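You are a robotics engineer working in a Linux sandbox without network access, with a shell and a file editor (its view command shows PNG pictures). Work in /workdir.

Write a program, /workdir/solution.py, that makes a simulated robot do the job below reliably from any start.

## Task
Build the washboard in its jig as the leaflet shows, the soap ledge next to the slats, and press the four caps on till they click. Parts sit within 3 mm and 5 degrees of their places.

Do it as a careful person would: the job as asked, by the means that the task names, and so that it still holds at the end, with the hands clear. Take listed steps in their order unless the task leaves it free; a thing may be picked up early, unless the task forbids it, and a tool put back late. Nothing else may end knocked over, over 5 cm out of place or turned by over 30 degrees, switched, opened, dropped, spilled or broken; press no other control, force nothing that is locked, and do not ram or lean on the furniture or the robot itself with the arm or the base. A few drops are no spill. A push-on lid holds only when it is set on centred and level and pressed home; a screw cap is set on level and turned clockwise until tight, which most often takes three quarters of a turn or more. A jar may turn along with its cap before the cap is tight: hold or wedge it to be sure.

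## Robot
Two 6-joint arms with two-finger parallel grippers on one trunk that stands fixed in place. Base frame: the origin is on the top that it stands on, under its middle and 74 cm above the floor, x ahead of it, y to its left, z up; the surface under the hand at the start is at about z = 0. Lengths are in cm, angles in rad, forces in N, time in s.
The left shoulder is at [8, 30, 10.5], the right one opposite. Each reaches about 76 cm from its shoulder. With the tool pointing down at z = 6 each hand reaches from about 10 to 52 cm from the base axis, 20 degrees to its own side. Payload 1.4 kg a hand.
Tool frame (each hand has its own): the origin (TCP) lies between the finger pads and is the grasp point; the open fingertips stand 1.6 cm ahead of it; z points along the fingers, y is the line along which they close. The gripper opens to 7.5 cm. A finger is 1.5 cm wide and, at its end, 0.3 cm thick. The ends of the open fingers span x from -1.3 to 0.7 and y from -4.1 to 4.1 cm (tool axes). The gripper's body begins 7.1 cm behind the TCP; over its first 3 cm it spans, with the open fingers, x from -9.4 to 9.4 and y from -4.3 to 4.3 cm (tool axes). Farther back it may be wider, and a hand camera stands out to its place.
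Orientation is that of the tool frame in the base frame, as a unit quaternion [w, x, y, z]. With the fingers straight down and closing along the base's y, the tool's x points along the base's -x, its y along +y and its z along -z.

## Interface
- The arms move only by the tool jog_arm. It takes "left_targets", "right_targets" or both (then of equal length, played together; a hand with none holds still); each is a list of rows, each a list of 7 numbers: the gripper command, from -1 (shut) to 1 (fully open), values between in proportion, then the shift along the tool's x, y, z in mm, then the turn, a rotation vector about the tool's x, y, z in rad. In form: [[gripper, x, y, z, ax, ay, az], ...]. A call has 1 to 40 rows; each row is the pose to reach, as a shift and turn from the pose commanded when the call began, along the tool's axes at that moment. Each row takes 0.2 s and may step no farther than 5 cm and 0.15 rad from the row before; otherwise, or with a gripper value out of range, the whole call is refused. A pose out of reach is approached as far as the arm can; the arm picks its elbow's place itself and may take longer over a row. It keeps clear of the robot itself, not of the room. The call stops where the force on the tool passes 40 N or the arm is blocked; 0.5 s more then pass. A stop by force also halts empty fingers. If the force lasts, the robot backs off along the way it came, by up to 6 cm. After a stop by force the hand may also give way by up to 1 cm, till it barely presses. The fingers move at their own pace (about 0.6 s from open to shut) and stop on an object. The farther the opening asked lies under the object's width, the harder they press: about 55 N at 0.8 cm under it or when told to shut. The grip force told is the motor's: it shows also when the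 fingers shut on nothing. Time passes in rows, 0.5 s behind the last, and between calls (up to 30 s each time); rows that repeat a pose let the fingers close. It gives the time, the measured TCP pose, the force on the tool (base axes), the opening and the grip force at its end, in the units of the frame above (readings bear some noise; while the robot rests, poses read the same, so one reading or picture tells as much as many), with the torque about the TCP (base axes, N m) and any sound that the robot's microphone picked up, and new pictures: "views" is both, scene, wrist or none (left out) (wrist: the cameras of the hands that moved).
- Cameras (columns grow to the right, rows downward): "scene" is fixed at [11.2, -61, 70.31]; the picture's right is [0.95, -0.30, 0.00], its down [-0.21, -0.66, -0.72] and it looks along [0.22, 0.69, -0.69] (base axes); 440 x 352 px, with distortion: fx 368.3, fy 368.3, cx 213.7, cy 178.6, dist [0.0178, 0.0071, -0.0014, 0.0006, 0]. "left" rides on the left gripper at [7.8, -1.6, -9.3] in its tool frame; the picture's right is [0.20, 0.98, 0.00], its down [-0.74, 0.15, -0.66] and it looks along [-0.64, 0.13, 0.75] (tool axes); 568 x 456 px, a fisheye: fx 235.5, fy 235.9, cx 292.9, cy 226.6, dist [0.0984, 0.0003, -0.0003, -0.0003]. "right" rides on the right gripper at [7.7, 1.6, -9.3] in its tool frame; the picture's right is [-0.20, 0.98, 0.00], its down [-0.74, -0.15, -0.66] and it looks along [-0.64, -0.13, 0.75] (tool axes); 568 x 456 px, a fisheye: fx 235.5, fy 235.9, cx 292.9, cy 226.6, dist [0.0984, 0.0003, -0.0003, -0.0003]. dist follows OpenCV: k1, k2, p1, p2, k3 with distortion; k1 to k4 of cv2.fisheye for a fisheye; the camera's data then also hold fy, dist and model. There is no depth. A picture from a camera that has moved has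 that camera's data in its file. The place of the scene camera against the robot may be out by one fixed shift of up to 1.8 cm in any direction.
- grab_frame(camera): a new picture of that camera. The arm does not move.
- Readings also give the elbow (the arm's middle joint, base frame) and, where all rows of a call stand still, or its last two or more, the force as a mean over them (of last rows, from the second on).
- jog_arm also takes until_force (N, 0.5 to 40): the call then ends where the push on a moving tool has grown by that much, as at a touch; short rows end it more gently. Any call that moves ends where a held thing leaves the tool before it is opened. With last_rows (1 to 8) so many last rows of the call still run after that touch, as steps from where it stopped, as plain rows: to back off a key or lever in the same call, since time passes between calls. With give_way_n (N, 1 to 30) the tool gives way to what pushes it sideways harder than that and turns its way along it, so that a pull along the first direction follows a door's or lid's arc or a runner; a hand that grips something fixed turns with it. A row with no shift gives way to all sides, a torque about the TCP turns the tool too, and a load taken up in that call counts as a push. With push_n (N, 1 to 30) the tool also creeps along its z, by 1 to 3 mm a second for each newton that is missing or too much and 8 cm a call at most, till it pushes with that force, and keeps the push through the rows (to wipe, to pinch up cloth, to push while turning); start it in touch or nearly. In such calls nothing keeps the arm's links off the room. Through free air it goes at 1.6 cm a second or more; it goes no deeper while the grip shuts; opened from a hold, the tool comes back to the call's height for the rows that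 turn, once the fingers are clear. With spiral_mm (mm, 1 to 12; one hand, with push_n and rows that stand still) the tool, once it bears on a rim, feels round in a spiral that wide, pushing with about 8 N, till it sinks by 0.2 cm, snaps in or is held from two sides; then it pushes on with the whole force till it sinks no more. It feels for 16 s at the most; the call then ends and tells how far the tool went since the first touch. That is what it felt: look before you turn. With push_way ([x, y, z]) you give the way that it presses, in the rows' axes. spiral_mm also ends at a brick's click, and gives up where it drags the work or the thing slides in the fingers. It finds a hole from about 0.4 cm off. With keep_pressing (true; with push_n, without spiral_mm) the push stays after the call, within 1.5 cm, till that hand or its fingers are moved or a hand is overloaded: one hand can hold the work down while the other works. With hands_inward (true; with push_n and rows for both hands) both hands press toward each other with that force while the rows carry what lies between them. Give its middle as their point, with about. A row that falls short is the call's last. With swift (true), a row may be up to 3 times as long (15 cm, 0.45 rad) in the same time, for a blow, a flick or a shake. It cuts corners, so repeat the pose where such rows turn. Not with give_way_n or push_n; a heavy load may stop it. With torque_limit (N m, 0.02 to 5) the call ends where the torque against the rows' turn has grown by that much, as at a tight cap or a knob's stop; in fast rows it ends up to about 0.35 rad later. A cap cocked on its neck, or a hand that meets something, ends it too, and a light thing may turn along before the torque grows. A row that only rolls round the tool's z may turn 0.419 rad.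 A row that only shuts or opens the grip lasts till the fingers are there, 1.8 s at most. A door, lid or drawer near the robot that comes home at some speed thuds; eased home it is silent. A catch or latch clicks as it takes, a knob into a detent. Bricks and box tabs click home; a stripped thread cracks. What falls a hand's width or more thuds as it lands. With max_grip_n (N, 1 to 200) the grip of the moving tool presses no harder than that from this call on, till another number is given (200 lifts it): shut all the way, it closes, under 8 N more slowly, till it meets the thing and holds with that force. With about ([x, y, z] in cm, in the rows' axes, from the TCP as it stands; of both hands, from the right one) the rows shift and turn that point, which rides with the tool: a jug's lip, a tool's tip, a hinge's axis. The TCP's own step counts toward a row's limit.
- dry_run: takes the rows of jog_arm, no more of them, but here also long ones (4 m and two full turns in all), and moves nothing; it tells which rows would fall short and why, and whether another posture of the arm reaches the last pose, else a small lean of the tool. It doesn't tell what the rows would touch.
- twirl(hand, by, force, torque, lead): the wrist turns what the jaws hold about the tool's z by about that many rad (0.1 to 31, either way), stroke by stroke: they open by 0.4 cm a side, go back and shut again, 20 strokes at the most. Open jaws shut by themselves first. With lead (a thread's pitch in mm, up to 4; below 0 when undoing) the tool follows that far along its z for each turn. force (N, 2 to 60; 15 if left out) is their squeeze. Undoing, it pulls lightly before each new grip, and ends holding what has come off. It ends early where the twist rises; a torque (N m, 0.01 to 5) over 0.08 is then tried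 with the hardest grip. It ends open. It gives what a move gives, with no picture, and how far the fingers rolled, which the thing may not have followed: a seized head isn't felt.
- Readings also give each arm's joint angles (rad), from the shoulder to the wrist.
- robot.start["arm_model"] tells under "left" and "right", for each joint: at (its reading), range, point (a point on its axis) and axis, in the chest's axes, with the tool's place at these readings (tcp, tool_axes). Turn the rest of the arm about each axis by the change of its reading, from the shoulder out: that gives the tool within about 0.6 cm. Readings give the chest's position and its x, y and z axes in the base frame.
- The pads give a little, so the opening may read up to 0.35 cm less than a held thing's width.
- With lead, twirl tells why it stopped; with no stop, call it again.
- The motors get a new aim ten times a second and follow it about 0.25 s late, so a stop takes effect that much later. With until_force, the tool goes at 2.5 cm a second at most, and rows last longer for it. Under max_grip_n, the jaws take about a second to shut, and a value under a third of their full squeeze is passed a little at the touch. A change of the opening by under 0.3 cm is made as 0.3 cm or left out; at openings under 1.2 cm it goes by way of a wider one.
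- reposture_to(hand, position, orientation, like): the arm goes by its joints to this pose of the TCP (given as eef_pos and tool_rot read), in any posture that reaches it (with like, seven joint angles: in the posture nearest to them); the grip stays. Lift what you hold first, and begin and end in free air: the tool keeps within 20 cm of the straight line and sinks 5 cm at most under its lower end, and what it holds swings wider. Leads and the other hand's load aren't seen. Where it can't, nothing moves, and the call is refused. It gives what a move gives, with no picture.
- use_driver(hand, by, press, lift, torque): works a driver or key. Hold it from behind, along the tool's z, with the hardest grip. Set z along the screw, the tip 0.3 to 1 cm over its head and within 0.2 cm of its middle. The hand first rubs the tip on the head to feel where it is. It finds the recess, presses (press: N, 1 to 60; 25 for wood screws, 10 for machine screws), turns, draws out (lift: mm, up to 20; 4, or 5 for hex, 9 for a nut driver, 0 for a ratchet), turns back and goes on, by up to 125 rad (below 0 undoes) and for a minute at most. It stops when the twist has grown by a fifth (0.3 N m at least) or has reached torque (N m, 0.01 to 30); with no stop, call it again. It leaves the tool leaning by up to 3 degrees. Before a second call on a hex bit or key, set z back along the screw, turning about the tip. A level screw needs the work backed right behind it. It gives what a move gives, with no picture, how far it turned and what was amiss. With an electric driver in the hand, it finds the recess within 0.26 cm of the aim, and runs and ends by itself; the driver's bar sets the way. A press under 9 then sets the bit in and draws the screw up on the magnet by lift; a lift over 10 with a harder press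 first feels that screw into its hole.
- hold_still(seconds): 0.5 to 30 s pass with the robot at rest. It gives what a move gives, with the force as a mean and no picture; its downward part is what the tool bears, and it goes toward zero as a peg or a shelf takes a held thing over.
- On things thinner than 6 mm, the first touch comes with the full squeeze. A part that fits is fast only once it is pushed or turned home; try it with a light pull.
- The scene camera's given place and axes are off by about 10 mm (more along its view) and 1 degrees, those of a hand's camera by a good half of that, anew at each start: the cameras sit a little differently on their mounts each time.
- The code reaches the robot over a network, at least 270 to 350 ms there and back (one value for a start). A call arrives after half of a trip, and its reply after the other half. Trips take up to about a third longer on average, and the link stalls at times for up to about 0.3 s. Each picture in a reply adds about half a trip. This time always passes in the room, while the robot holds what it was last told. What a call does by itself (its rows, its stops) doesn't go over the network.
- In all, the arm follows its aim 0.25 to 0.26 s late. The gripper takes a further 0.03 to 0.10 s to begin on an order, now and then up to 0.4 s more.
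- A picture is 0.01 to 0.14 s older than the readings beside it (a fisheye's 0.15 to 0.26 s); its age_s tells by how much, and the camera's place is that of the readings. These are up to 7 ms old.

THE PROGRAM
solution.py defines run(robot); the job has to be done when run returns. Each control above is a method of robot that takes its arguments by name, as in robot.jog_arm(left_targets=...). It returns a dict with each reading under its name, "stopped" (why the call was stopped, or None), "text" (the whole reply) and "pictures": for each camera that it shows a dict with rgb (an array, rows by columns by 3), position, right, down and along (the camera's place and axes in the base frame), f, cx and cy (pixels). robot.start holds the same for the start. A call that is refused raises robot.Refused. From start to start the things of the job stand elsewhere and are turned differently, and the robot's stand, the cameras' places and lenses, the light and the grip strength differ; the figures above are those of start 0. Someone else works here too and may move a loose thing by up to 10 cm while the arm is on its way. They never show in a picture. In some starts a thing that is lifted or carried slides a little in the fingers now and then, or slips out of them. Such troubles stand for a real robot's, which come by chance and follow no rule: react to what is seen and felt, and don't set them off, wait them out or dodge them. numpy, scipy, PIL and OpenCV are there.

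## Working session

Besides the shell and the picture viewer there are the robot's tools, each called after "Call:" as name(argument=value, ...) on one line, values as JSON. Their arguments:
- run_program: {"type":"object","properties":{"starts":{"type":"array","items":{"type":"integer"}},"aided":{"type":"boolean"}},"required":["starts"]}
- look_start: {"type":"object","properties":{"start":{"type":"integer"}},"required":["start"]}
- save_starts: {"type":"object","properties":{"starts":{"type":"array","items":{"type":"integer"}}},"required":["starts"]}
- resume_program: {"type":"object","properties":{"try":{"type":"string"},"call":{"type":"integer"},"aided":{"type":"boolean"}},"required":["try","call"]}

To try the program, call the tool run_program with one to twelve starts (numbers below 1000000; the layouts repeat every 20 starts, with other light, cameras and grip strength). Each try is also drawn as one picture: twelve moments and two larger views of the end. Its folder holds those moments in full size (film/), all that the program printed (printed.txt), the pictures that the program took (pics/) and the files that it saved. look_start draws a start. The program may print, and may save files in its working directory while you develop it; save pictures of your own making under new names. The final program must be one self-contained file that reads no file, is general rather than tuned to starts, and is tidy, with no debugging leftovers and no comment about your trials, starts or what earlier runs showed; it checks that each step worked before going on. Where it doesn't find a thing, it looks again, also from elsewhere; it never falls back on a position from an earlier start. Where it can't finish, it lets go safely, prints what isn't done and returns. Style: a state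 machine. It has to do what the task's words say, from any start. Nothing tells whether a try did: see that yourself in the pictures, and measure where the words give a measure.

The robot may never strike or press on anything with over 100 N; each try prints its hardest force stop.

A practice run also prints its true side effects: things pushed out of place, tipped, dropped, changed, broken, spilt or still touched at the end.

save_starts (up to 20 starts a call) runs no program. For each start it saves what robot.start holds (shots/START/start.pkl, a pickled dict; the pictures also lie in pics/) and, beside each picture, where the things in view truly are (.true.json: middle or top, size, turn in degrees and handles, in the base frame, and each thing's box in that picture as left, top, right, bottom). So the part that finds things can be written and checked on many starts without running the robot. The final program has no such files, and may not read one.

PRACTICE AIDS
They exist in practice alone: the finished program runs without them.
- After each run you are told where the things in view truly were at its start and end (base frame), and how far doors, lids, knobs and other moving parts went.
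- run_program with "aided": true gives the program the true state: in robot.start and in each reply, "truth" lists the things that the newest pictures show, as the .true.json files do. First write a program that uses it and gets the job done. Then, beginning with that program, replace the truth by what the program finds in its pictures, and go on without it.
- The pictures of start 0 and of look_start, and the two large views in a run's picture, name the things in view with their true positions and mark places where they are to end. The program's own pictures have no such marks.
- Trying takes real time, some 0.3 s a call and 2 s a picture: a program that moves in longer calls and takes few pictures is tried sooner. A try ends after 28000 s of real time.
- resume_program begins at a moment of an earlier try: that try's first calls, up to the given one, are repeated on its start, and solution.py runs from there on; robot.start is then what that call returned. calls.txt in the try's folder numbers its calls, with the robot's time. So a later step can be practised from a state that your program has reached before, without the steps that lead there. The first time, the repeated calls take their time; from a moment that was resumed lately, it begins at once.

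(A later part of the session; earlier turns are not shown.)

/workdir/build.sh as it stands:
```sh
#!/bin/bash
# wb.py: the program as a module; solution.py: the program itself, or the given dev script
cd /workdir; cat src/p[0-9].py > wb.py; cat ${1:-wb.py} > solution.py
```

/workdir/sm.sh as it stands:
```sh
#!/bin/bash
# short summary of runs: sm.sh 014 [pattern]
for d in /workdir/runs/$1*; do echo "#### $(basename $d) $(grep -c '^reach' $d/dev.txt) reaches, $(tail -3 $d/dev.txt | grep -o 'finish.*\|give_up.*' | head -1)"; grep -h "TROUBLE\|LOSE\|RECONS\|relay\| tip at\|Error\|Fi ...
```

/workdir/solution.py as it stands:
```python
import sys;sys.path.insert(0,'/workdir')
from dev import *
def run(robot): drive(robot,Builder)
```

Call:
run_program(starts=[93,94,95,98,99,100,101,102,103,104,105,106])

```text
start 93: the program ran to its end; ended at 1384 s after 491 calls; force stops 0; side effects: none; picture: runs/049_start93/film.png
truly, at the start (base frame, cm): notched stile middle [37.9, 27.7, 3.3], turned -95.0 degrees; cover strip middle [38.3, 32.9, 2.1], turned -95.0 degrees; notched stile middle [37.0, 17.3, 3.3], turned -95.0 degrees; cover strip middle [37.5, 22.5, 2.1], turned -95.0 degrees; ribbed slat middle [26.2, -25.0, 2.4], turned -90.0 degrees; ribbed slat middle [30.6, -25.0, 2.4], turned -90.0 degrees; ribbed slat middle [35.0, -25.0, 2.4], turned -90.0 degrees; ribbed slat middle [39.4, -25.0, 2.4], turned -90.0 degrees; ribbed slat middle [43.8, -25.0, 2.4], turned -90.0 degrees; name board middle [50.1, -25.0, 2.4], turned -90.0 degrees; stud cap middle [27.8, -37.8, 1.6], turned 90.0 degrees; stud cap middle [32.8, -37.8, 1.6], turned 90.0 degrees; stud cap middle [38.8, -36.5, 1.6], turned -22.0 degrees; stud cap middle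 [42.5, -35.8, 1.6], turned -173.0 degrees; slat board middle [38.8, -28.0, 0.8], turned -90.0 degrees; stile board middle [37.7, 25.1, 0.8], turned -95.0 degrees
truly, at the end (base frame, cm): notched stile middle [38.5, 5.3, 3.5], turned -90.0 degrees; cover strip middle [39.7, -9.3, 3.9], turned -90.0 degrees; notched stile middle [38.5, -9.3, 3.5], turned -90.0 degrees; cover strip middle [39.8, 5.2, 3.9], turned -90.0 degrees; ribbed slat middle [30.9, -2.0, 3.4], turned -90.0 degrees; ribbed slat middle [33.8, -2.0, 3.4], turned -90.0 degrees; ribbed slat middle [42.8, -2.0, 3.4], turned -90.0 degrees; ribbed slat middle [39.8, -2.0, 3.4], turned -90.0 degrees; ribbed slat middle [36.8, -2.0, 3.4], turned -90.0 degrees; name board middle [47.3, -2.0, 3.4], turned -90.0 degrees; stud cap middle [51.3, 5.2, 5.1], turned 88.0 degrees; stud cap middle [28.1, -9.3, 5.1], turned 89.0 degrees; stud cap middle [28.1, 5.3, 5.1], turned -24.0 degrees; stud cap middle [51.3, -9.3, 5.1], turned -173.0 degrees; slat board middle [38.9, -28.1, 0.8], turned -90.0 degrees; stile board middle [37.7, 25.1, 0.8], turned -95.0 degrees

start 94: the program ran to its end; ended at 1438 s after 508 calls; force stops 0; side effects: none; picture: runs/049_start94/film.png
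truly, at the start (base frame, cm): notched stile middle [37.7, 23.7, 3.3], turned -91.0 degrees; cover strip middle [37.9, 28.9, 2.1], turned -91.0 degrees; notched stile middle [37.4, 13.3, 3.3], turned -91.0 degrees; cover strip middle [37.6, 18.5, 2.1], turned -91.0 degrees; ribbed slat middle [26.2, -30.0, 2.4], turned -90.0 degrees; ribbed slat middle [30.6, -30.0, 2.4], turned -90.0 degrees; ribbed slat middle [35.0, -30.0, 2.4], turned -90.0 degrees; ribbed slat middle [39.4, -30.0, 2.4], turned -90.0 degrees; ribbed slat middle [43.8, -30.0, 2.4], turned -90.0 degrees; name board middle [50.1, -30.0, 2.4], turned -90.0 degrees; stud cap middle [26.8, -42.1, 1.6], turned -126.0 degrees; stud cap middle [32.8, -42.8, 1.6], turned 90.0 degrees; stud cap middle [37.8, -42.8, 1.6], turned 90.0 degrees; stud cap middle [47.3, -42.3, 1.6], turned 16.0 degrees; slat board middle [38.8, -33.0, 0.8], turned -90.0 degrees; stile board middle [37.7, 21.1, 0.8], turned -91.0 degrees
truly, at the end (base frame, cm): notched stile middle [38.5, 0.3, 3.5], turned -90.0 degrees; cover strip middle [39.7, 0.4, 3.9], turned -90.0 degrees; notched stile middle [38.5, -14.3, 3.5], turned -90.0 degrees; cover strip middle [39.7, -14.4, 3.9], turned -90.0 degrees; ribbed slat middle [30.9, -6.9, 3.4], turned -90.0 degrees; ribbed slat middle [33.8, -6.9, 3.4], turned -90.0 degrees; ribbed slat middle [42.8, -6.9, 3.4], turned -90.0 degrees; ribbed slat middle [39.8, -6.9, 3.4], turned -90.0 degrees; ribbed slat middle [36.9, -6.9, 3.4], turned -90.0 degrees; name board middle [47.3, -6.9, 3.4], turned -90.0 degrees; stud cap middle [28.1, -14.3, 5.1], turned -126.0 degrees; stud cap middle [28.1, 0.4, 5.1], turned 88.0 degrees; stud cap middle [51.3, -14.3, 5.1], turned 88.0 degrees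; stud cap middle [51.3, 0.3, 5.1], turned 14.0 degrees; slat board middle [38.8, -33.0, 0.8], turned -90.0 degrees; stile board middle [37.7, 21.1, 0.8], turned -91.0 degrees

start 95: the program ran to its end; ended at 1463 s after 510 calls; force stops 0; side effects: none; picture: runs/049_start95/film.png
truly, at the start (base frame, cm): notched stile middle [36.3, 31.3, 3.3], turned -78.0 degrees; cover strip middle [35.2, 36.4, 2.1], turned -78.0 degrees; notched stile middle [33.2, 20.4, 3.3], turned -77.0 degrees; cover strip middle [37.3, 26.2, 2.1], turned -78.0 degrees; ribbed slat middle [26.2, -20.0, 2.4], turned -90.0 degrees; ribbed slat middle [30.6, -20.0, 2.4], turned -90.0 degrees; ribbed slat middle [35.0, -20.0, 2.4], turned -90.0 degrees; ribbed slat middle [39.4, -20.0, 2.4], turned -90.0 degrees; ribbed slat middle [43.8, -20.0, 2.4], turned -90.0 degrees; name board middle [50.1, -20.0, 2.4], turned -90.0 degrees; stud cap middle [27.8, -32.8, 1.6], turned 90.0 degrees; stud cap middle [33.9, -32.2, 1.6], turned 58.0 degrees; stud cap middle [39.2, -31.8, 1.6], turned -32.0 degrees; stud cap middle [42.8, -32.8, 1.6], turned 90.0 degrees; stile board middle [36.8, 28.7, 0.8], turned -78.0 degrees; slat board middle [38.8, -23.0, 0.8], turned -90.0 degrees
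truly, at the end (base frame, cm): notched stile middle [38.5, -4.3, 3.5], turned -90.0 degrees; cover strip middle [39.6, 10.3, 3.9], turned -90.0 degrees; notched stile middle [38.5, 10.3, 3.5], turned -90.0 degrees; cover strip middle [39.7, -4.4, 3.9], turned -90.0 degrees; ribbed slat middle [30.8, 3.0, 3.4], turned -90.0 degrees; ribbed slat middle [33.8, 3.0, 3.4], turned -90.0 degrees; ribbed slat middle [39.8, 3.0, 3.4], turned -90.0 degrees; ribbed slat middle [42.8, 3.0, 3.4], turned -90.0 degrees; ribbed slat middle [36.8, 3.0, 3.4], turned -90.0 degrees; name board middle [47.3, 3.0, 3.4], turned -90.0 degrees; stud cap middle [51.3, 10.3, 5.1], turned 90.0 degrees; stud cap middle [28.1, -4.3, 5.1], turned 59.0 degrees; stud cap middle [28.1, 10.3, 5.1], turned -33.0 degrees; stud cap middle [51.3, -4.3, 5.1], turned 88.0 degrees; stile board middle [36.8, 28.7, 0.8], turned -78.0 degrees; slat board middle [38.8, -23.0, 0.8], turned -90.0 degrees

start 98: the program ran to its end; ended at 1320 s after 467 calls; force stops 0; side effects: none; picture: runs/049_start98/film.png
truly, at the start (base frame, cm): notched stile middle [27.3, 32.5, 3.3], turned -88.0 degrees; cover strip middle [27.1, 37.7, 2.1], turned -88.0 degrees; notched stile middle [27.6, 22.2, 3.3], turned -88.0 degrees; cover strip middle [27.4, 27.4, 2.1], turned -88.0 degrees; ribbed slat middle [16.2, -20.0, 2.4], turned -90.0 degrees; ribbed slat middle [20.6, -20.0, 2.4], turned -90.0 degrees; ribbed slat middle [25.0, -20.0, 2.4], turned -90.0 degrees; ribbed slat middle [29.4, -20.0, 2.4], turned -90.0 degrees; ribbed slat middle [33.8, -20.0, 2.4], turned -90.0 degrees; name board middle [40.1, -20.0, 2.4], turned -90.0 degrees; stud cap middle [17.8, -32.8, 1.6],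 turned 90.0 degrees; stud cap middle [22.8, -32.8, 1.6], turned 90.0 degrees; stud cap middle [27.8, -32.8, 1.6], turned 90.0 degrees; stud cap middle [31.9, -32.0, 1.6], turned -95.0 degrees; stile board middle [27.4, 29.9, 0.8], turned -88.0 degrees; slat board middle [28.8, -23.0, 0.8], turned -90.0 degrees
truly, at the end (base frame, cm): notched stile middle [28.6, 10.3, 3.5], turned -90.0 degrees; cover strip middle [29.7, -4.3, 3.9], turned -90.0 degrees; notched stile middle [28.5, -4.3, 3.5], turned -90.0 degrees; cover strip middle [29.8, 10.3, 3.9], turned -90.0 degrees; ribbed slat middle [23.8, 3.0, 3.4], turned -90.0 degrees; ribbed slat middle [20.8, 3.0, 3.4], turned -90.0 degrees; ribbed slat middle [26.8, 3.0, 3.4], turned -90.0 degrees; ribbed slat middle [29.8, 3.0, 3.4], turned -90.0 degrees; ribbed slat middle [32.9, 3.0, 3.4], turned -90.0 degrees; name board middle [37.3, 3.0, 3.4], turned -90.0 degrees; stud cap middle [18.1, -4.3, 5.1], turned 119.0 degrees; stud cap middle [41.3, -4.3, 5.1], turned 75.0 degrees; stud cap middle [41.4, 10.3, 5.1], turned 74.0 degrees; stud cap middle [18.2, 10.3, 5.1], turned -94.0 degrees; stile board middle [27.4, 29.9, 0.8], turned -88.0 degrees; slat board middle [28.9, -22.9, 0.8], turned -90.0 degrees

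start 99: the program ran to its end; ended at 1408 s after 498 calls; force stops 0; side effects: none; picture: runs/049_start99/film.png
truly, at the start (base frame, cm): notched stile middle [36.1, 28.1, 3.3], turned -83.0 degrees; cover strip middle [35.5, 33.2, 2.1], turned -83.0 degrees; notched stile middle [37.4, 17.7, 3.3], turned -83.0 degrees; cover strip middle [36.8, 22.9, 2.1], turned -83.0 degrees; ribbed slat middle [26.2, -25.0, 2.4], turned -90.0 degrees; ribbed slat middle [30.6, -25.0, 2.4], turned -90.0 degrees; ribbed slat middle [35.0, -25.0, 2.4], turned -90.0 degrees; ribbed slat middle [39.4, -25.0, 2.4], turned -90.0 degrees; ribbed slat middle [43.8, -25.0, 2.4], turned -90.0 degrees; name board middle [50.1, -25.0, 2.4], turned -90.0 degrees; stud cap middle [27.8, -37.8, 1.6], turned 90.0 degrees; stud cap middle [32.8, -37.8, 1.6], turned 90.0 degrees; stud cap middle [37.8, -37.8, 1.6], turned 90.0 degrees; stud cap middle [47.2, -40.8, 0.9], turned -10.0 degrees; slat board middle [38.8, -28.0, 0.8], turned -90.0 degrees; stile board middle [36.4, 25.5, 0.8], turned -83.0 degrees
truly, at the end (base frame, cm): notched stile middle [38.5, 5.3, 3.5], turned -90.0 degrees; cover strip middle [39.7, 5.2, 3.9], turned -90.0 degrees; notched stile middle [38.6, -9.3, 3.5], turned -90.0 degrees; cover strip middle [39.8, -9.4, 3.9], turned -90.0 degrees; ribbed slat middle [30.8, -2.0, 3.4], turned -90.0 degrees; ribbed slat middle [33.8, -2.0, 3.4], turned -90.0 degrees; ribbed slat middle [42.8, -2.0, 3.4], turned -90.0 degrees; ribbed slat middle [39.8, -2.0, 3.4], turned -90.0 degrees; ribbed slat middle [36.8, -2.0, 3.4], turned -90.0 degrees; name board middle [47.3, -2.0, 3.4], turned -90.0 degrees; stud cap middle [51.3, 5.3,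 5.1], turned 88.0 degrees; stud cap middle [51.4, -9.3, 5.1], turned 88.0 degrees; stud cap middle [28.2, -9.3, 5.1], turned -40.0 degrees; slat board middle [38.7, -27.9, 0.8], turned -90.0 degrees; stile board middle [36.4, 25.5, 0.8], turned -83.0 degrees; teal t-shirt middle [32.2, -64.9, 3.5], its own corners (two of the hem, then the upper outer ends) [[34.7, -70.9, 0.1], [29.9, -65.8, 0.1], [33.3, -54.3, 0.1], [36.1, -62.5, 0.1]], the middle of its top edge [34.3, -63.3, 7.7], 17% lying open

start 100: the program ran to its end; ended at 1360 s after 485 calls; force stops 0; side effects: none; picture: runs/049_start100/film.png
truly, at the start (base frame, cm): notched stile middle [33.6, 33.1, 3.3], turned -87.0 degrees; cover strip middle [38.1, 37.3, 2.1], turned -88.0 degrees; notched stile middle [38.7, 21.7, 3.3], turned -88.0 degrees; cover strip middle [38.5, 26.9, 2.1], turned -88.0 degrees; ribbed slat middle [26.2, -20.0, 2.4], turned -90.0 degrees; ribbed slat middle [30.6, -20.0, 2.4], turned -90.0 degrees; ribbed slat middle [35.0, -20.0, 2.4], turned -90.0 degrees; ribbed slat middle [39.4, -20.0, 2.4], turned -90.0 degrees; ribbed slat middle [43.8, -20.0, 2.4], turned -90.0 degrees; name board middle [50.1, -20.0, 2.4], turned -90.0 degrees; stud cap middle [27.8, -32.8, 1.6], turned 90.0 degrees; stud cap middle [32.8, -32.8, 1.6], turned 90.0 degrees; stud cap middle [41.0, -33.9, 1.6], turned 92.0 degrees; stud cap middle [44.9, -32.8, 1.6], turned 86.0 degrees; stile board middle [38.4, 29.5, 0.8], turned -88.0 degrees; slat board middle [38.8, -23.0, 0.8], turned -90.0 degrees
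truly, at the end (base frame, cm): notched stile middle [38.5, 10.3, 3.5], turned -90.0 degrees; cover strip middle [39.7, -4.4, 3.9], turned -90.0 degrees; notched stile middle [38.5, -4.3, 3.5], turned -90.0 degrees; cover strip middle [39.8, 10.3, 3.9], turned -90.0 degrees; ribbed slat middle [30.9, 3.0, 3.4], turned -90.0 degrees; ribbed slat middle [33.9, 3.0, 3.4], turned -90.0 degrees; ribbed slat middle [39.8, 3.0, 3.4], turned -90.0 degrees; ribbed slat middle [42.8, 3.0, 3.4], turned -90.0 degrees; ribbed slat middle [36.9, 3.0, 3.4], turned -90.0 degrees; name board middle [47.3, 3.0, 3.4], turned -90.0 degrees; stud cap middle [51.3, 10.3, 5.1], turned 90.0 degrees; stud cap middle [28.1, -4.3, 5.1], turned 91.0 degrees; stud cap middle [28.1, 10.3, 5.1], turned 93.0 degrees; stud cap middle [51.3, -4.3, 5.1], turned 85.0 degrees; stile board middle [38.4, 29.5, 0.8], turned -88.0 degrees; slat board middle [38.8, -23.0, 0.8], turned -90.0 degrees

start 101: the program ran to its end; ended at 1389 s after 481 calls; force stops 0; side effects: none; picture: runs/049_start101/film.png
truly, at the start (base frame, cm): notched stile middle [36.2, 20.9, 3.3], turned -93.0 degrees; cover strip middle [36.5, 26.0, 2.1], turned -93.0 degrees; notched stile middle [35.6, 10.5, 3.3], turned -93.0 degrees; cover strip middle [35.9, 15.7, 2.1], turned -93.0 degrees; ribbed slat middle [25.5, -28.9, 2.4], turned -93.0 degrees; ribbed slat middle [29.9, -29.1, 2.4], turned -93.0 degrees; ribbed slat middle [34.3, -29.4, 2.4], turned -93.0 degrees; ribbed slat middle [38.7, -29.6, 2.4], turned -93.0 degrees; ribbed slat middle [43.1, -29.8, 2.4], turned -93.0 degrees; name board middle [49.4, -30.2, 2.4], turned -93.0 degrees; stud cap middle [26.5, -41.8, 1.6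], turned 87.0 degrees; stud cap middle [31.5, -42.0, 1.6], turned 87.0 degrees; stud cap middle [35.5, -41.2, 1.6], turned -38.0 degrees; stud cap middle [44.3, -49.6, 0.9], turned 143.0 degrees; stile board middle [36.1, 18.3, 0.8], turned -93.0 degrees; teal t-shirt middle [32.2, -69.9, 3.5], its own corners (two of the hem, then the upper outer ends) [[34.7, -75.9, 0.1], [29.9, -70.8, 0.1], [33.3, -59.3, 0.1], [36.1, -67.5, 0.1]], the middle of its top edge [34.3, -68.3, 7.7], 17% lying open
truly, at the end (base frame, cm): notched stile middle [38.5, 0.3, 3.5], turned -90.0 degrees; cover strip middle [39.7, 0.4, 3.9], turned -90.0 degrees; notched stile middle [38.5, -14.3, 3.5], turned -90.0 degrees; cover strip middle [39.8, -14.3, 3.9], turned -90.0 degrees; ribbed slat middle [30.8, -7.0, 3.4], turned -90.0 degrees; ribbed slat middle [33.8, -7.0, 3.4], turned -90.0 degrees; ribbed slat middle [39.8, -7.0, 3.4], turned -90.0 degrees; ribbed slat middle [42.8, -7.0, 3.4], turned -90.0 degrees; ribbed slat middle [36.8, -7.1, 3.4], turned -90.0 degrees; name board middle [47.3, -7.0, 3.4], turned -90.0 degrees; stud cap middle [51.3, -14.3, 5.1], turned 88.0 degrees; stud cap middle [51.3, 0.3, 5.1], turned 76.0 degrees; stud cap middle [28.1, 0.3, 5.1], turned -39.0 degrees; stud cap middle [28.1, -14.3, 5.1], turned 88.0 degrees; slat board middle [38.0, -32.6, 0.8], turned -93.0 degrees; stile board middle [36.1, 18.3, 0.8], turned -93.0 degrees

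start 102: the program ran to its end; ended at 1488 s after 522 calls; force stops 0; side effects: none; picture: runs/049_start102/film.png
truly, at the start (base frame, cm): notched stile middle [27.5, 23.7, 3.3], turned 86.0 degrees; cover strip middle [36.9, 28.7, 2.1], turned -90.0 degrees; notched stile middle [36.9, 13.1, 3.3], turned -90.0 degrees; cover strip middle [36.9, 18.3, 2.1], turned -90.0 degrees; ribbed slat middle [26.2, -30.0, 2.4], turned -90.0 degrees; ribbed slat middle [30.6, -30.0, 2.4], turned -90.0 degrees; ribbed slat middle [35.0, -30.0, 2.4], turned -90.0 degrees; ribbed slat middle [39.4, -30.0, 2.4], turned -90.0 degrees; ribbed slat middle [43.8, -30.0, 2.4], turned -90.0 degrees; name board middle [50.1, -30.0, 2.4], turned -90.0 degrees; stud cap middle [27.8, -42.8, 1.6], turned 90.0 degrees; stud cap middle [32.8, -42.8, 1.6], turned 90.0 degrees; stud cap middle [37.8, -42.8, 1.6], turned 90.0 degrees; stud cap middle [42.8, -42.8, 1.6], turned 90.0 degrees; slat board middle [38.8, -33.0, 0.8], turned -90.0 degrees; stile board middle [36.9, 20.9, 0.8], turned -90.0 degrees
truly, at the end (base frame, cm): notched stile middle [38.5, 0.3, 3.5], turned -90.0 degrees; cover strip middle [39.7, 0.3, 3.9], turned -90.0 degrees; notched stile middle [38.5, -14.3, 3.5], turned -90.0 degrees; cover strip middle [39.8, -14.3, 3.9], turned -90.0 degrees; ribbed slat middle [30.8, -6.9, 3.4], turned -90.0 degrees; ribbed slat middle [33.9, -7.0, 3.4], turned -90.0 degrees; ribbed slat middle [42.9, -6.9, 3.4], turned -90.0 degrees; ribbed slat middle [39.9, -7.0, 3.4], turned -90.0 degrees; ribbed slat middle [36.9, -7.0, 3.4], turned -90.0 degrees; name board middle [47.3, -7.0, 3.4], turned -90.0 degrees; stud cap middle [28.1, -14.3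, 5.1], turned 88.0 degrees; stud cap middle [51.3, -14.3, 5.1], turned 89.0 degrees; stud cap middle [28.1, 0.3, 5.1], turned 90.0 degrees; stud cap middle [51.3, 0.3, 5.1], turned 88.0 degrees; slat board middle [38.8, -33.0, 0.8], turned -90.0 degrees; stile board middle [36.9, 20.9, 0.8], turned -90.0 degrees

start 103: the program ran to its end; ended at 1370 s after 485 calls; force stops 0; side effects: none; picture: runs/049_start103/film.png
truly, at the start (base frame, cm): notched stile middle [35.5, 28.6, 3.3], turned -88.0 degrees; cover strip middle [35.4, 33.8, 2.1], turned -88.0 degrees; notched stile middle [35.9, 18.2, 3.3], turned -88.0 degrees; cover strip middle [35.7, 23.4, 2.1], turned -88.0 degrees; ribbed slat middle [25.8, -24.8, 2.4], turned -91.0 degrees; ribbed slat middle [30.2, -24.8, 2.4], turned -91.0 degrees; ribbed slat middle [34.6, -24.9, 2.4], turned -91.0 degrees; ribbed slat middle [39.0, -25.0, 2.4], turned -91.0 degrees; ribbed slat middle [43.4, -25.0, 2.4], turned -91.0 degrees; name board middle [49.7, -25.1, 2.4], turned -91.0 degrees; stud cap middle [28.4, -36.3, 1.6], turned -147.0 degrees; stud cap middle [32.2, -37.7, 1.6], turned 89.0 degrees; stud cap middle [37.2, -37.7, 1.6], turned 89.0 degrees; stud cap middle [44.4, -38.9, 1.6], turned 22.0 degrees; slat board middle [38.4, -28.0, 0.8], turned -91.0 degrees; stile board middle [35.6, 26.0, 0.8], turned -88.0 degrees
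truly, at the end (base frame, cm): notched stile middle [38.6, 5.3, 3.5], turned -90.0 degrees; cover strip middle [39.8, 5.3, 3.9], turned -90.0 degrees; notched stile middle [38.6, -9.2, 3.5], turned -90.0 degrees; cover strip middle [39.8, -9.2, 3.9], turned -90.0 degrees; ribbed slat middle [30.9, -2.0, 3.4], turned -90.0 degrees; ribbed slat middle [42.9, -2.0, 3.4], turned -90.0 degrees; ribbed slat middle [39.9, -2.0, 3.4], turned -90.0 degrees; ribbed slat middle [36.9, -1.9, 3.4], turned -90.0 degrees; ribbed slat middle [33.9, -1.9, 3.4], turned -90.0 degrees; name board middle [47.3, -2.0, 3.4], turned -90.0 degrees; stud cap middle [51.4, 5.3, 5.1], turned -146.0 degrees; stud cap middle [28.2, -9.2, 5.1], turned 88.0 degrees; stud cap middle [28.2, 5.3, 5.1], turned 88.0 degrees; stud cap middle [51.4, -9.3, 5.1], turned 25.0 degrees; stile board middle [35.6, 26.0, 0.8], turned -88.0 degrees; slat board middle [38.4, -28.0, 0.8], turned -91.0 degrees

start 104: the program ran to its end; ended at 1364 s after 455 calls; force stops 0; side effects: none; picture: runs/049_start104/film.png
truly, at the start (base frame, cm): notched stile middle [32.9, 14.2, 3.3], turned -87.0 degrees; cover strip middle [32.6, 19.4, 2.1], turned -87.0 degrees; notched stile middle [23.1, 1.8, 3.2], turned -89.0 degrees; cover strip middle [33.2, 9.0, 2.1], turned -87.0 degrees; ribbed slat middle [21.2, -35.0, 2.4], turned -90.0 degrees; ribbed slat middle [25.6, -35.0, 2.4], turned -90.0 degrees; ribbed slat middle [30.0, -35.0, 2.4], turned -90.0 degrees; ribbed slat middle [34.4, -35.0, 2.4], turned -90.0 degrees; ribbed slat middle [38.8, -35.0, 2.4], turned -90.0 degrees; name board middle [45.1, -35.0, 2.4], turned -90.0 degrees; stud cap middle [22.8, -47.8, 1.6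], turned 90.0 degrees; stud cap middle [29.2, -46.5, 1.6], turned 140.0 degrees; stud cap middle [32.8, -47.8, 1.6], turned 90.0 degrees; stud cap middle [39.2, -49.3, 1.6], turned 67.0 degrees; teal t-shirt middle [27.2, -74.9, 3.5], its own corners (two of the hem, then the upper outer ends) [[29.7, -80.9, 0.1], [24.9, -75.8, 0.1], [28.3, -64.3, 0.1], [31.1, -72.5, 0.1]], the middle of its top edge [29.3, -73.3, 7.7], 17% lying open; stile board middle [33.0, 11.6, 0.8], turned -87.0 degrees
truly, at the end (base frame, cm): notched stile middle [33.5, -4.7, 3.5], turned -90.0 degrees; cover strip middle [34.7, -4.8, 3.9], turned -90.0 degrees; notched stile middle [33.5, -19.3, 3.5], turned -90.0 degrees; cover strip middle [34.7, -19.4, 3.9], turned -90.0 degrees; ribbed slat middle [25.8, -12.0, 3.4], turned -90.0 degrees; ribbed slat middle [28.8, -12.0, 3.4], turned -90.0 degrees; ribbed slat middle [31.8, -12.1, 3.4], turned -90.0 degrees; ribbed slat middle [34.8, -12.0, 3.4], turned -90.0 degrees; ribbed slat middle [37.8, -12.0, 3.4], turned -90.0 degrees; name board middle [42.2, -12.0, 3.4], turned -90.0 degrees; stud cap middle [46.3, -19.3, 5.1], turned 88.0 degrees; stud cap middle [23.1, -19.3, 5.1], turned 142.0 degrees; stud cap middle [46.3, -4.7, 5.1], turned 91.0 degrees; stud cap middle [23.1, -4.7, 5.1], turned 65.0 degrees; slat board middle [33.8, -38.0, 0.8], turned -90.0 degrees; stile board middle [33.0, 11.6, 0.8], turned -87.0 degrees

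start 105: the program ran to its end; ended at 1252 s after 447 calls; force stops 0; side effects: none; picture: runs/049_start105/film.png
truly, at the start (base frame, cm): notched stile middle [36.3, 21.2, 3.3], turned -79.0 degrees; cover strip middle [35.3, 26.3, 2.1], turned -79.0 degrees; notched stile middle [38.2, 11.0, 3.3], turned -79.0 degrees; cover strip middle [37.2, 16.1, 2.1], turned -79.0 degrees; ribbed slat middle [25.8, -29.1, 2.4], turned -92.0 degrees; ribbed slat middle [30.2, -29.3, 2.4], turned -92.0 degrees; ribbed slat middle [34.6, -29.4, 2.4], turned -92.0 degrees; ribbed slat middle [39.0, -29.5, 2.4], turned -92.0 degrees; ribbed slat middle [43.4, -29.6, 2.4], turned -92.0 degrees; name board middle [49.7, -29.8, 2.4], turned -92.0 degrees; stud cap middle [27.1, -42.0, 1.6], turned 88.0 degrees; stud cap middle [32.8, -40.7, 1.6], turned 51.0 degrees; stud cap middle [37.1, -42.2, 1.6], turned 88.0 degrees; stud cap middle [46.8, -42.6, 1.6], turned -101.0 degrees; slat board middle [38.3, -32.5, 0.8], turned -92.0 degrees; stile board middle [36.7, 18.7, 0.8], turned -79.0 degrees
truly, at the end (base frame, cm): notched stile middle [38.5, 0.3, 3.5], turned -90.0 degrees; cover strip middle [39.7, 0.3, 3.9], turned -90.0 degrees; notched stile middle [38.5, -14.3, 3.5], turned -90.0 degrees; cover strip middle [39.7, -14.3, 3.9], turned -90.0 degrees; ribbed slat middle [30.8, -7.0, 3.4], turned -90.0 degrees; ribbed slat middle [36.8, -7.0, 3.4], turned -90.0 degrees; ribbed slat middle [42.8, -6.9, 3.4], turned -90.0 degrees; ribbed slat middle [39.8, -6.9, 3.4], turned -90.0 degrees; ribbed slat middle [33.8, -7.0, 3.4], turned -90.0 degrees; name board middle [47.3, -7.0, 3.4], turned -90.0 degrees; stud cap middle [28.1,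 -14.3, 5.1], turned 88.0 degrees; stud cap middle [51.3, -14.3, 5.1], turned 47.0 degrees; stud cap middle [28.1, 0.3, 5.1], turned 89.0 degrees; stud cap middle [51.3, 0.3, 5.1], turned -102.0 degrees; slat board middle [38.3, -32.5, 0.8], turned -92.0 degrees; stile board middle [36.7, 18.7, 0.8], turned -79.0 degrees

start 106: the program ran to its end; ended at 1374 s after 479 calls; force stops 0; side effects: none; picture: runs/049_start106/film.png
truly, at the start (base frame, cm): notched stile middle [30.4, 26.0, 3.3], turned -86.0 degrees; cover strip middle [30.0, 31.2, 2.1], turned -86.0 degrees; notched stile middle [31.1, 15.7, 3.3], turned -86.0 degrees; cover strip middle [30.8, 20.9, 2.1], turned -86.0 degrees; ribbed slat middle [21.2, -25.0, 2.4], turned -90.0 degrees; ribbed slat middle [25.6, -25.0, 2.4], turned -90.0 degrees; ribbed slat middle [30.0, -25.0, 2.4], turned -90.0 degrees; ribbed slat middle [34.4, -25.0, 2.4], turned -90.0 degrees; ribbed slat middle [38.8, -25.0, 2.4], turned -90.0 degrees; name board middle [45.1, -25.0, 2.4], turned -90.0 degrees; stud cap middle [21.1, -36.6, 1.6], turned -89.0 degrees; stud cap middle [27.8, -37.8, 1.6], turned 90.0 degrees; stud cap middle [32.8, -37.8, 1.6], turned 90.0 degrees; stud cap middle [40.9, -37.2, 1.6], turned -115.0 degrees; slat board middle [33.8, -28.0, 0.8], turned -90.0 degrees; stile board middle [30.6, 23.4, 0.8], turned -86.0 degrees
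truly, at the end (base frame, cm): notched stile middle [33.6, 5.3, 3.5], turned -90.0 degrees; cover strip middle [34.8, -9.3, 3.9], turned -90.0 degrees; notched stile middle [33.5, -9.3, 3.5], turned -90.0 degrees; cover strip middle [34.8, 5.3, 3.9], turned -90.0 degrees; ribbed slat middle [25.8, -2.0, 3.4], turned -90.0 degrees; ribbed slat middle [28.8, -2.0, 3.4], turned -90.0 degrees; ribbed slat middle [31.9, -2.0, 3.4], turned -90.0 degrees; ribbed slat middle [37.8, -2.0, 3.4], turned -90.0 degrees; ribbed slat middle [34.8, -2.0, 3.4], turned -90.0 degrees; name board middle [42.3, -2.0, 3.4], turned -90.0 degrees; stud cap middle [23.1, -9.3, 5.1], turned -91.0 degrees; stud cap middle [46.3, -9.3, 5.1], turned 89.0 degrees; stud cap middle [23.2, 5.3, 5.1], turned 89.0 degrees; stud cap middle [46.4, 5.3, 5.1], turned -116.0 degrees; slat board middle [33.8, -28.0, 0.8], turned -90.0 degrees; stile board middle [30.6, 23.4, 0.8], turned -86.0 degrees
```

```bash
cd /workdir && df -h . | tail -1 && W=130 ./sm.sh 049 30 | grep -v "RECONSIDER\|washboard is built" | head -120; grep -c snap runs/049*/dev.txt
```

```text
/dev/vda        252G   75G  6.4G  93% /
#### 049_start100 15 reaches, finish 484 cpu 248
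1 == the far left cap right relay at [ 27.2 -32.6 1.5 -0. 0. -0.3] cost 0.9 grip [ 0.1 0. 1.2 -0. -0. 15. ] t 967.5
#### 049_start101 16 reaches, finish 480 cpu 256
1 == the right strip left relay at [35.3 15.8 1.5 0.5 -0.1 -4. ] cost 0.5 grip [-4.1 -0. 1.9 -0. -8. -0. ] t 757.2
1 == the near right cap right tip at [ 43.5 -49.7 0.8 14.2 89.8 70.9] cost 1.3 grip [ -1.1 0. 0.6 -0. -64.8 -0.1] t 124
1 LOSE cap [ 35.9 -25. 1.9 0.3 29.9 60.2] n37 s0.61
#### 049_start102 16 reaches, finish 521 cpu 276
1 == the left stile left relay at [ 28.7 23.4 1.6 -0.7 0.1 174.6] cost 1.8 grip [ 2.9 0. 1.9 0. -8. 180. ] t 172.9
1 == the right strip left relay at [38.1 17.8 1.5 0.5 0.1 -1. ] cost 0.6 grip [-4.1 0. 1.9 -0. -8. 0. ] t 904.7
#### 049_start103 15 reaches, finish 484 cpu 251
1 == the far left cap right relay at [ 28.6 -36.7 1.4 0.1 0. -0.9] cost 1.0 grip [ 0.1 0. 1.2 -0. 0. 0. ] t 958.2
#### 049_start104 14 reaches, finish 454 cpu 237
1 == the near right cap right tip at [ 29.1 -46.4 1.4 -14.4 89.8 101.5] cost 3.0 grip [ -1.2 -0. 0.6 0. 59.8 -179.9]
#### 049_start105 14 reaches, finish 446 cpu 236
#### 049_start106 16 reaches, finish 478 cpu 246
1 TROUBLE the right stile, align: stopped in row 5 (left hand): the held thing left the tool
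1 LOSE stile [ 33.1 -10.1 3.2 -0.9 -0.2 -0.7] n388 s0.58
1 TROUBLE the right strip, carry: stopped in row 5 (left hand): the held thing left the tool
1 LOSE strip [30.6 20.9 6.8 0.9 0.8 2.8] n185 s0.70
1 == the right strip left relay at [30.3 31. 1.6 -0. 0. 3.1] cost 0.9 grip [-3.9 -0. 1.9 0. -0. -0. ] t 801.4
#### 049_start93 16 reaches, finish 490 cpu 255
1 TROUBLE the left stile, carry: stopped in row 7 (left hand): the held thing left the tool
1 LOSE stile [38. 16.3 6.1 -0.6 0.6 -3. ] n356 s0.70
1 == the far left cap right relay at [ 27.4 -38. 1.5 -0. -0. 0.2] cost 1.0 grip [ 0.1 -0.1 1.2 -0. -0. -30. ] t 982
#### 049_start94 16 reaches, finish 507 cpu 266
1 LOSE stile [ 38.6 -14.2 1.9 -0.2 -0.1 -0.1] n385 s0.71
1 TROUBLE the right stile, check: the part does not sit
1 TROUBLE slat 3, carry: stopped in row 6 (right hand): the held thing left the tool
1 LOSE slat [ 31.3 -29.1 6.2 -0.8 -0. -89.7] n154 s0.71
1 == the right strip left relay at [37.9 18.7 1.5 0.3 -0. -1.7] cost 0.6 grip [-4.1 0. 1.9 -0. -8. 0. ] t 832.1
#### 049_start95 15 reaches, finish 509 cpu 275
1 TROUBLE the right strip, check: the part does not sit
1 == the far left cap right relay at [ 28.4 -32.3 1.5 -0. 0. -0.5] cost 0.9 grip [ 0.1 -0. 1.2 0. 0. 0. ] t 1055.5
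#### 049_start98 14 reaches, finish 466 cpu 241
#### 049_start99 16 reaches, finish 497 cpu 256
1 TROUBLE the left stile, align: stopped in row 7 (left hand): the held thing left the tool
1 LOSE stile [38.6 4.6 3.1 -0.1 -0.2 -0.8] n308 s0.62
1 == the far left cap right relay at [ 27.1 -38.2 1.5 0. 0. 0. ] cost 0.9 grip [ 0.1 -0. 1.2 0. -0. -30. ] t 921
1 == the near right cap right tip at [ 46.6 -41.6 0.8 6.5 89.7 -85.8] cost 3.7 grip [ -1.2 0. 0.5 0. -69.7 -0. ] t 125
1 LOSE cap [ 31.9 -24.9 2. -0.1 27.2 -60.2] n44 s0.60
runs/049_start100/dev.txt:4
runs/049_start101/dev.txt:4
runs/049_start102/dev.txt:4
runs/049_start103/dev.txt:4
runs/049_start104/dev.txt:4
runs/049_start105/dev.txt:4
runs/049_start106/dev.txt:4
runs/049_start93/dev.txt:4
runs/049_start94/dev.txt:4
runs/049_start95/dev.txt:4
runs/049_start98/dev.txt:4
runs/049_start99/dev.txt:4
```

```bash
cd /workdir && ./build.sh && cmp solution.py wb.py && echo same && awk 'length>120' wb.py | wc -l && wc -l wb.py && diff -r src src_v8 && echo backup-same
```

```text
same
0
1981 wb.py
backup-same
```

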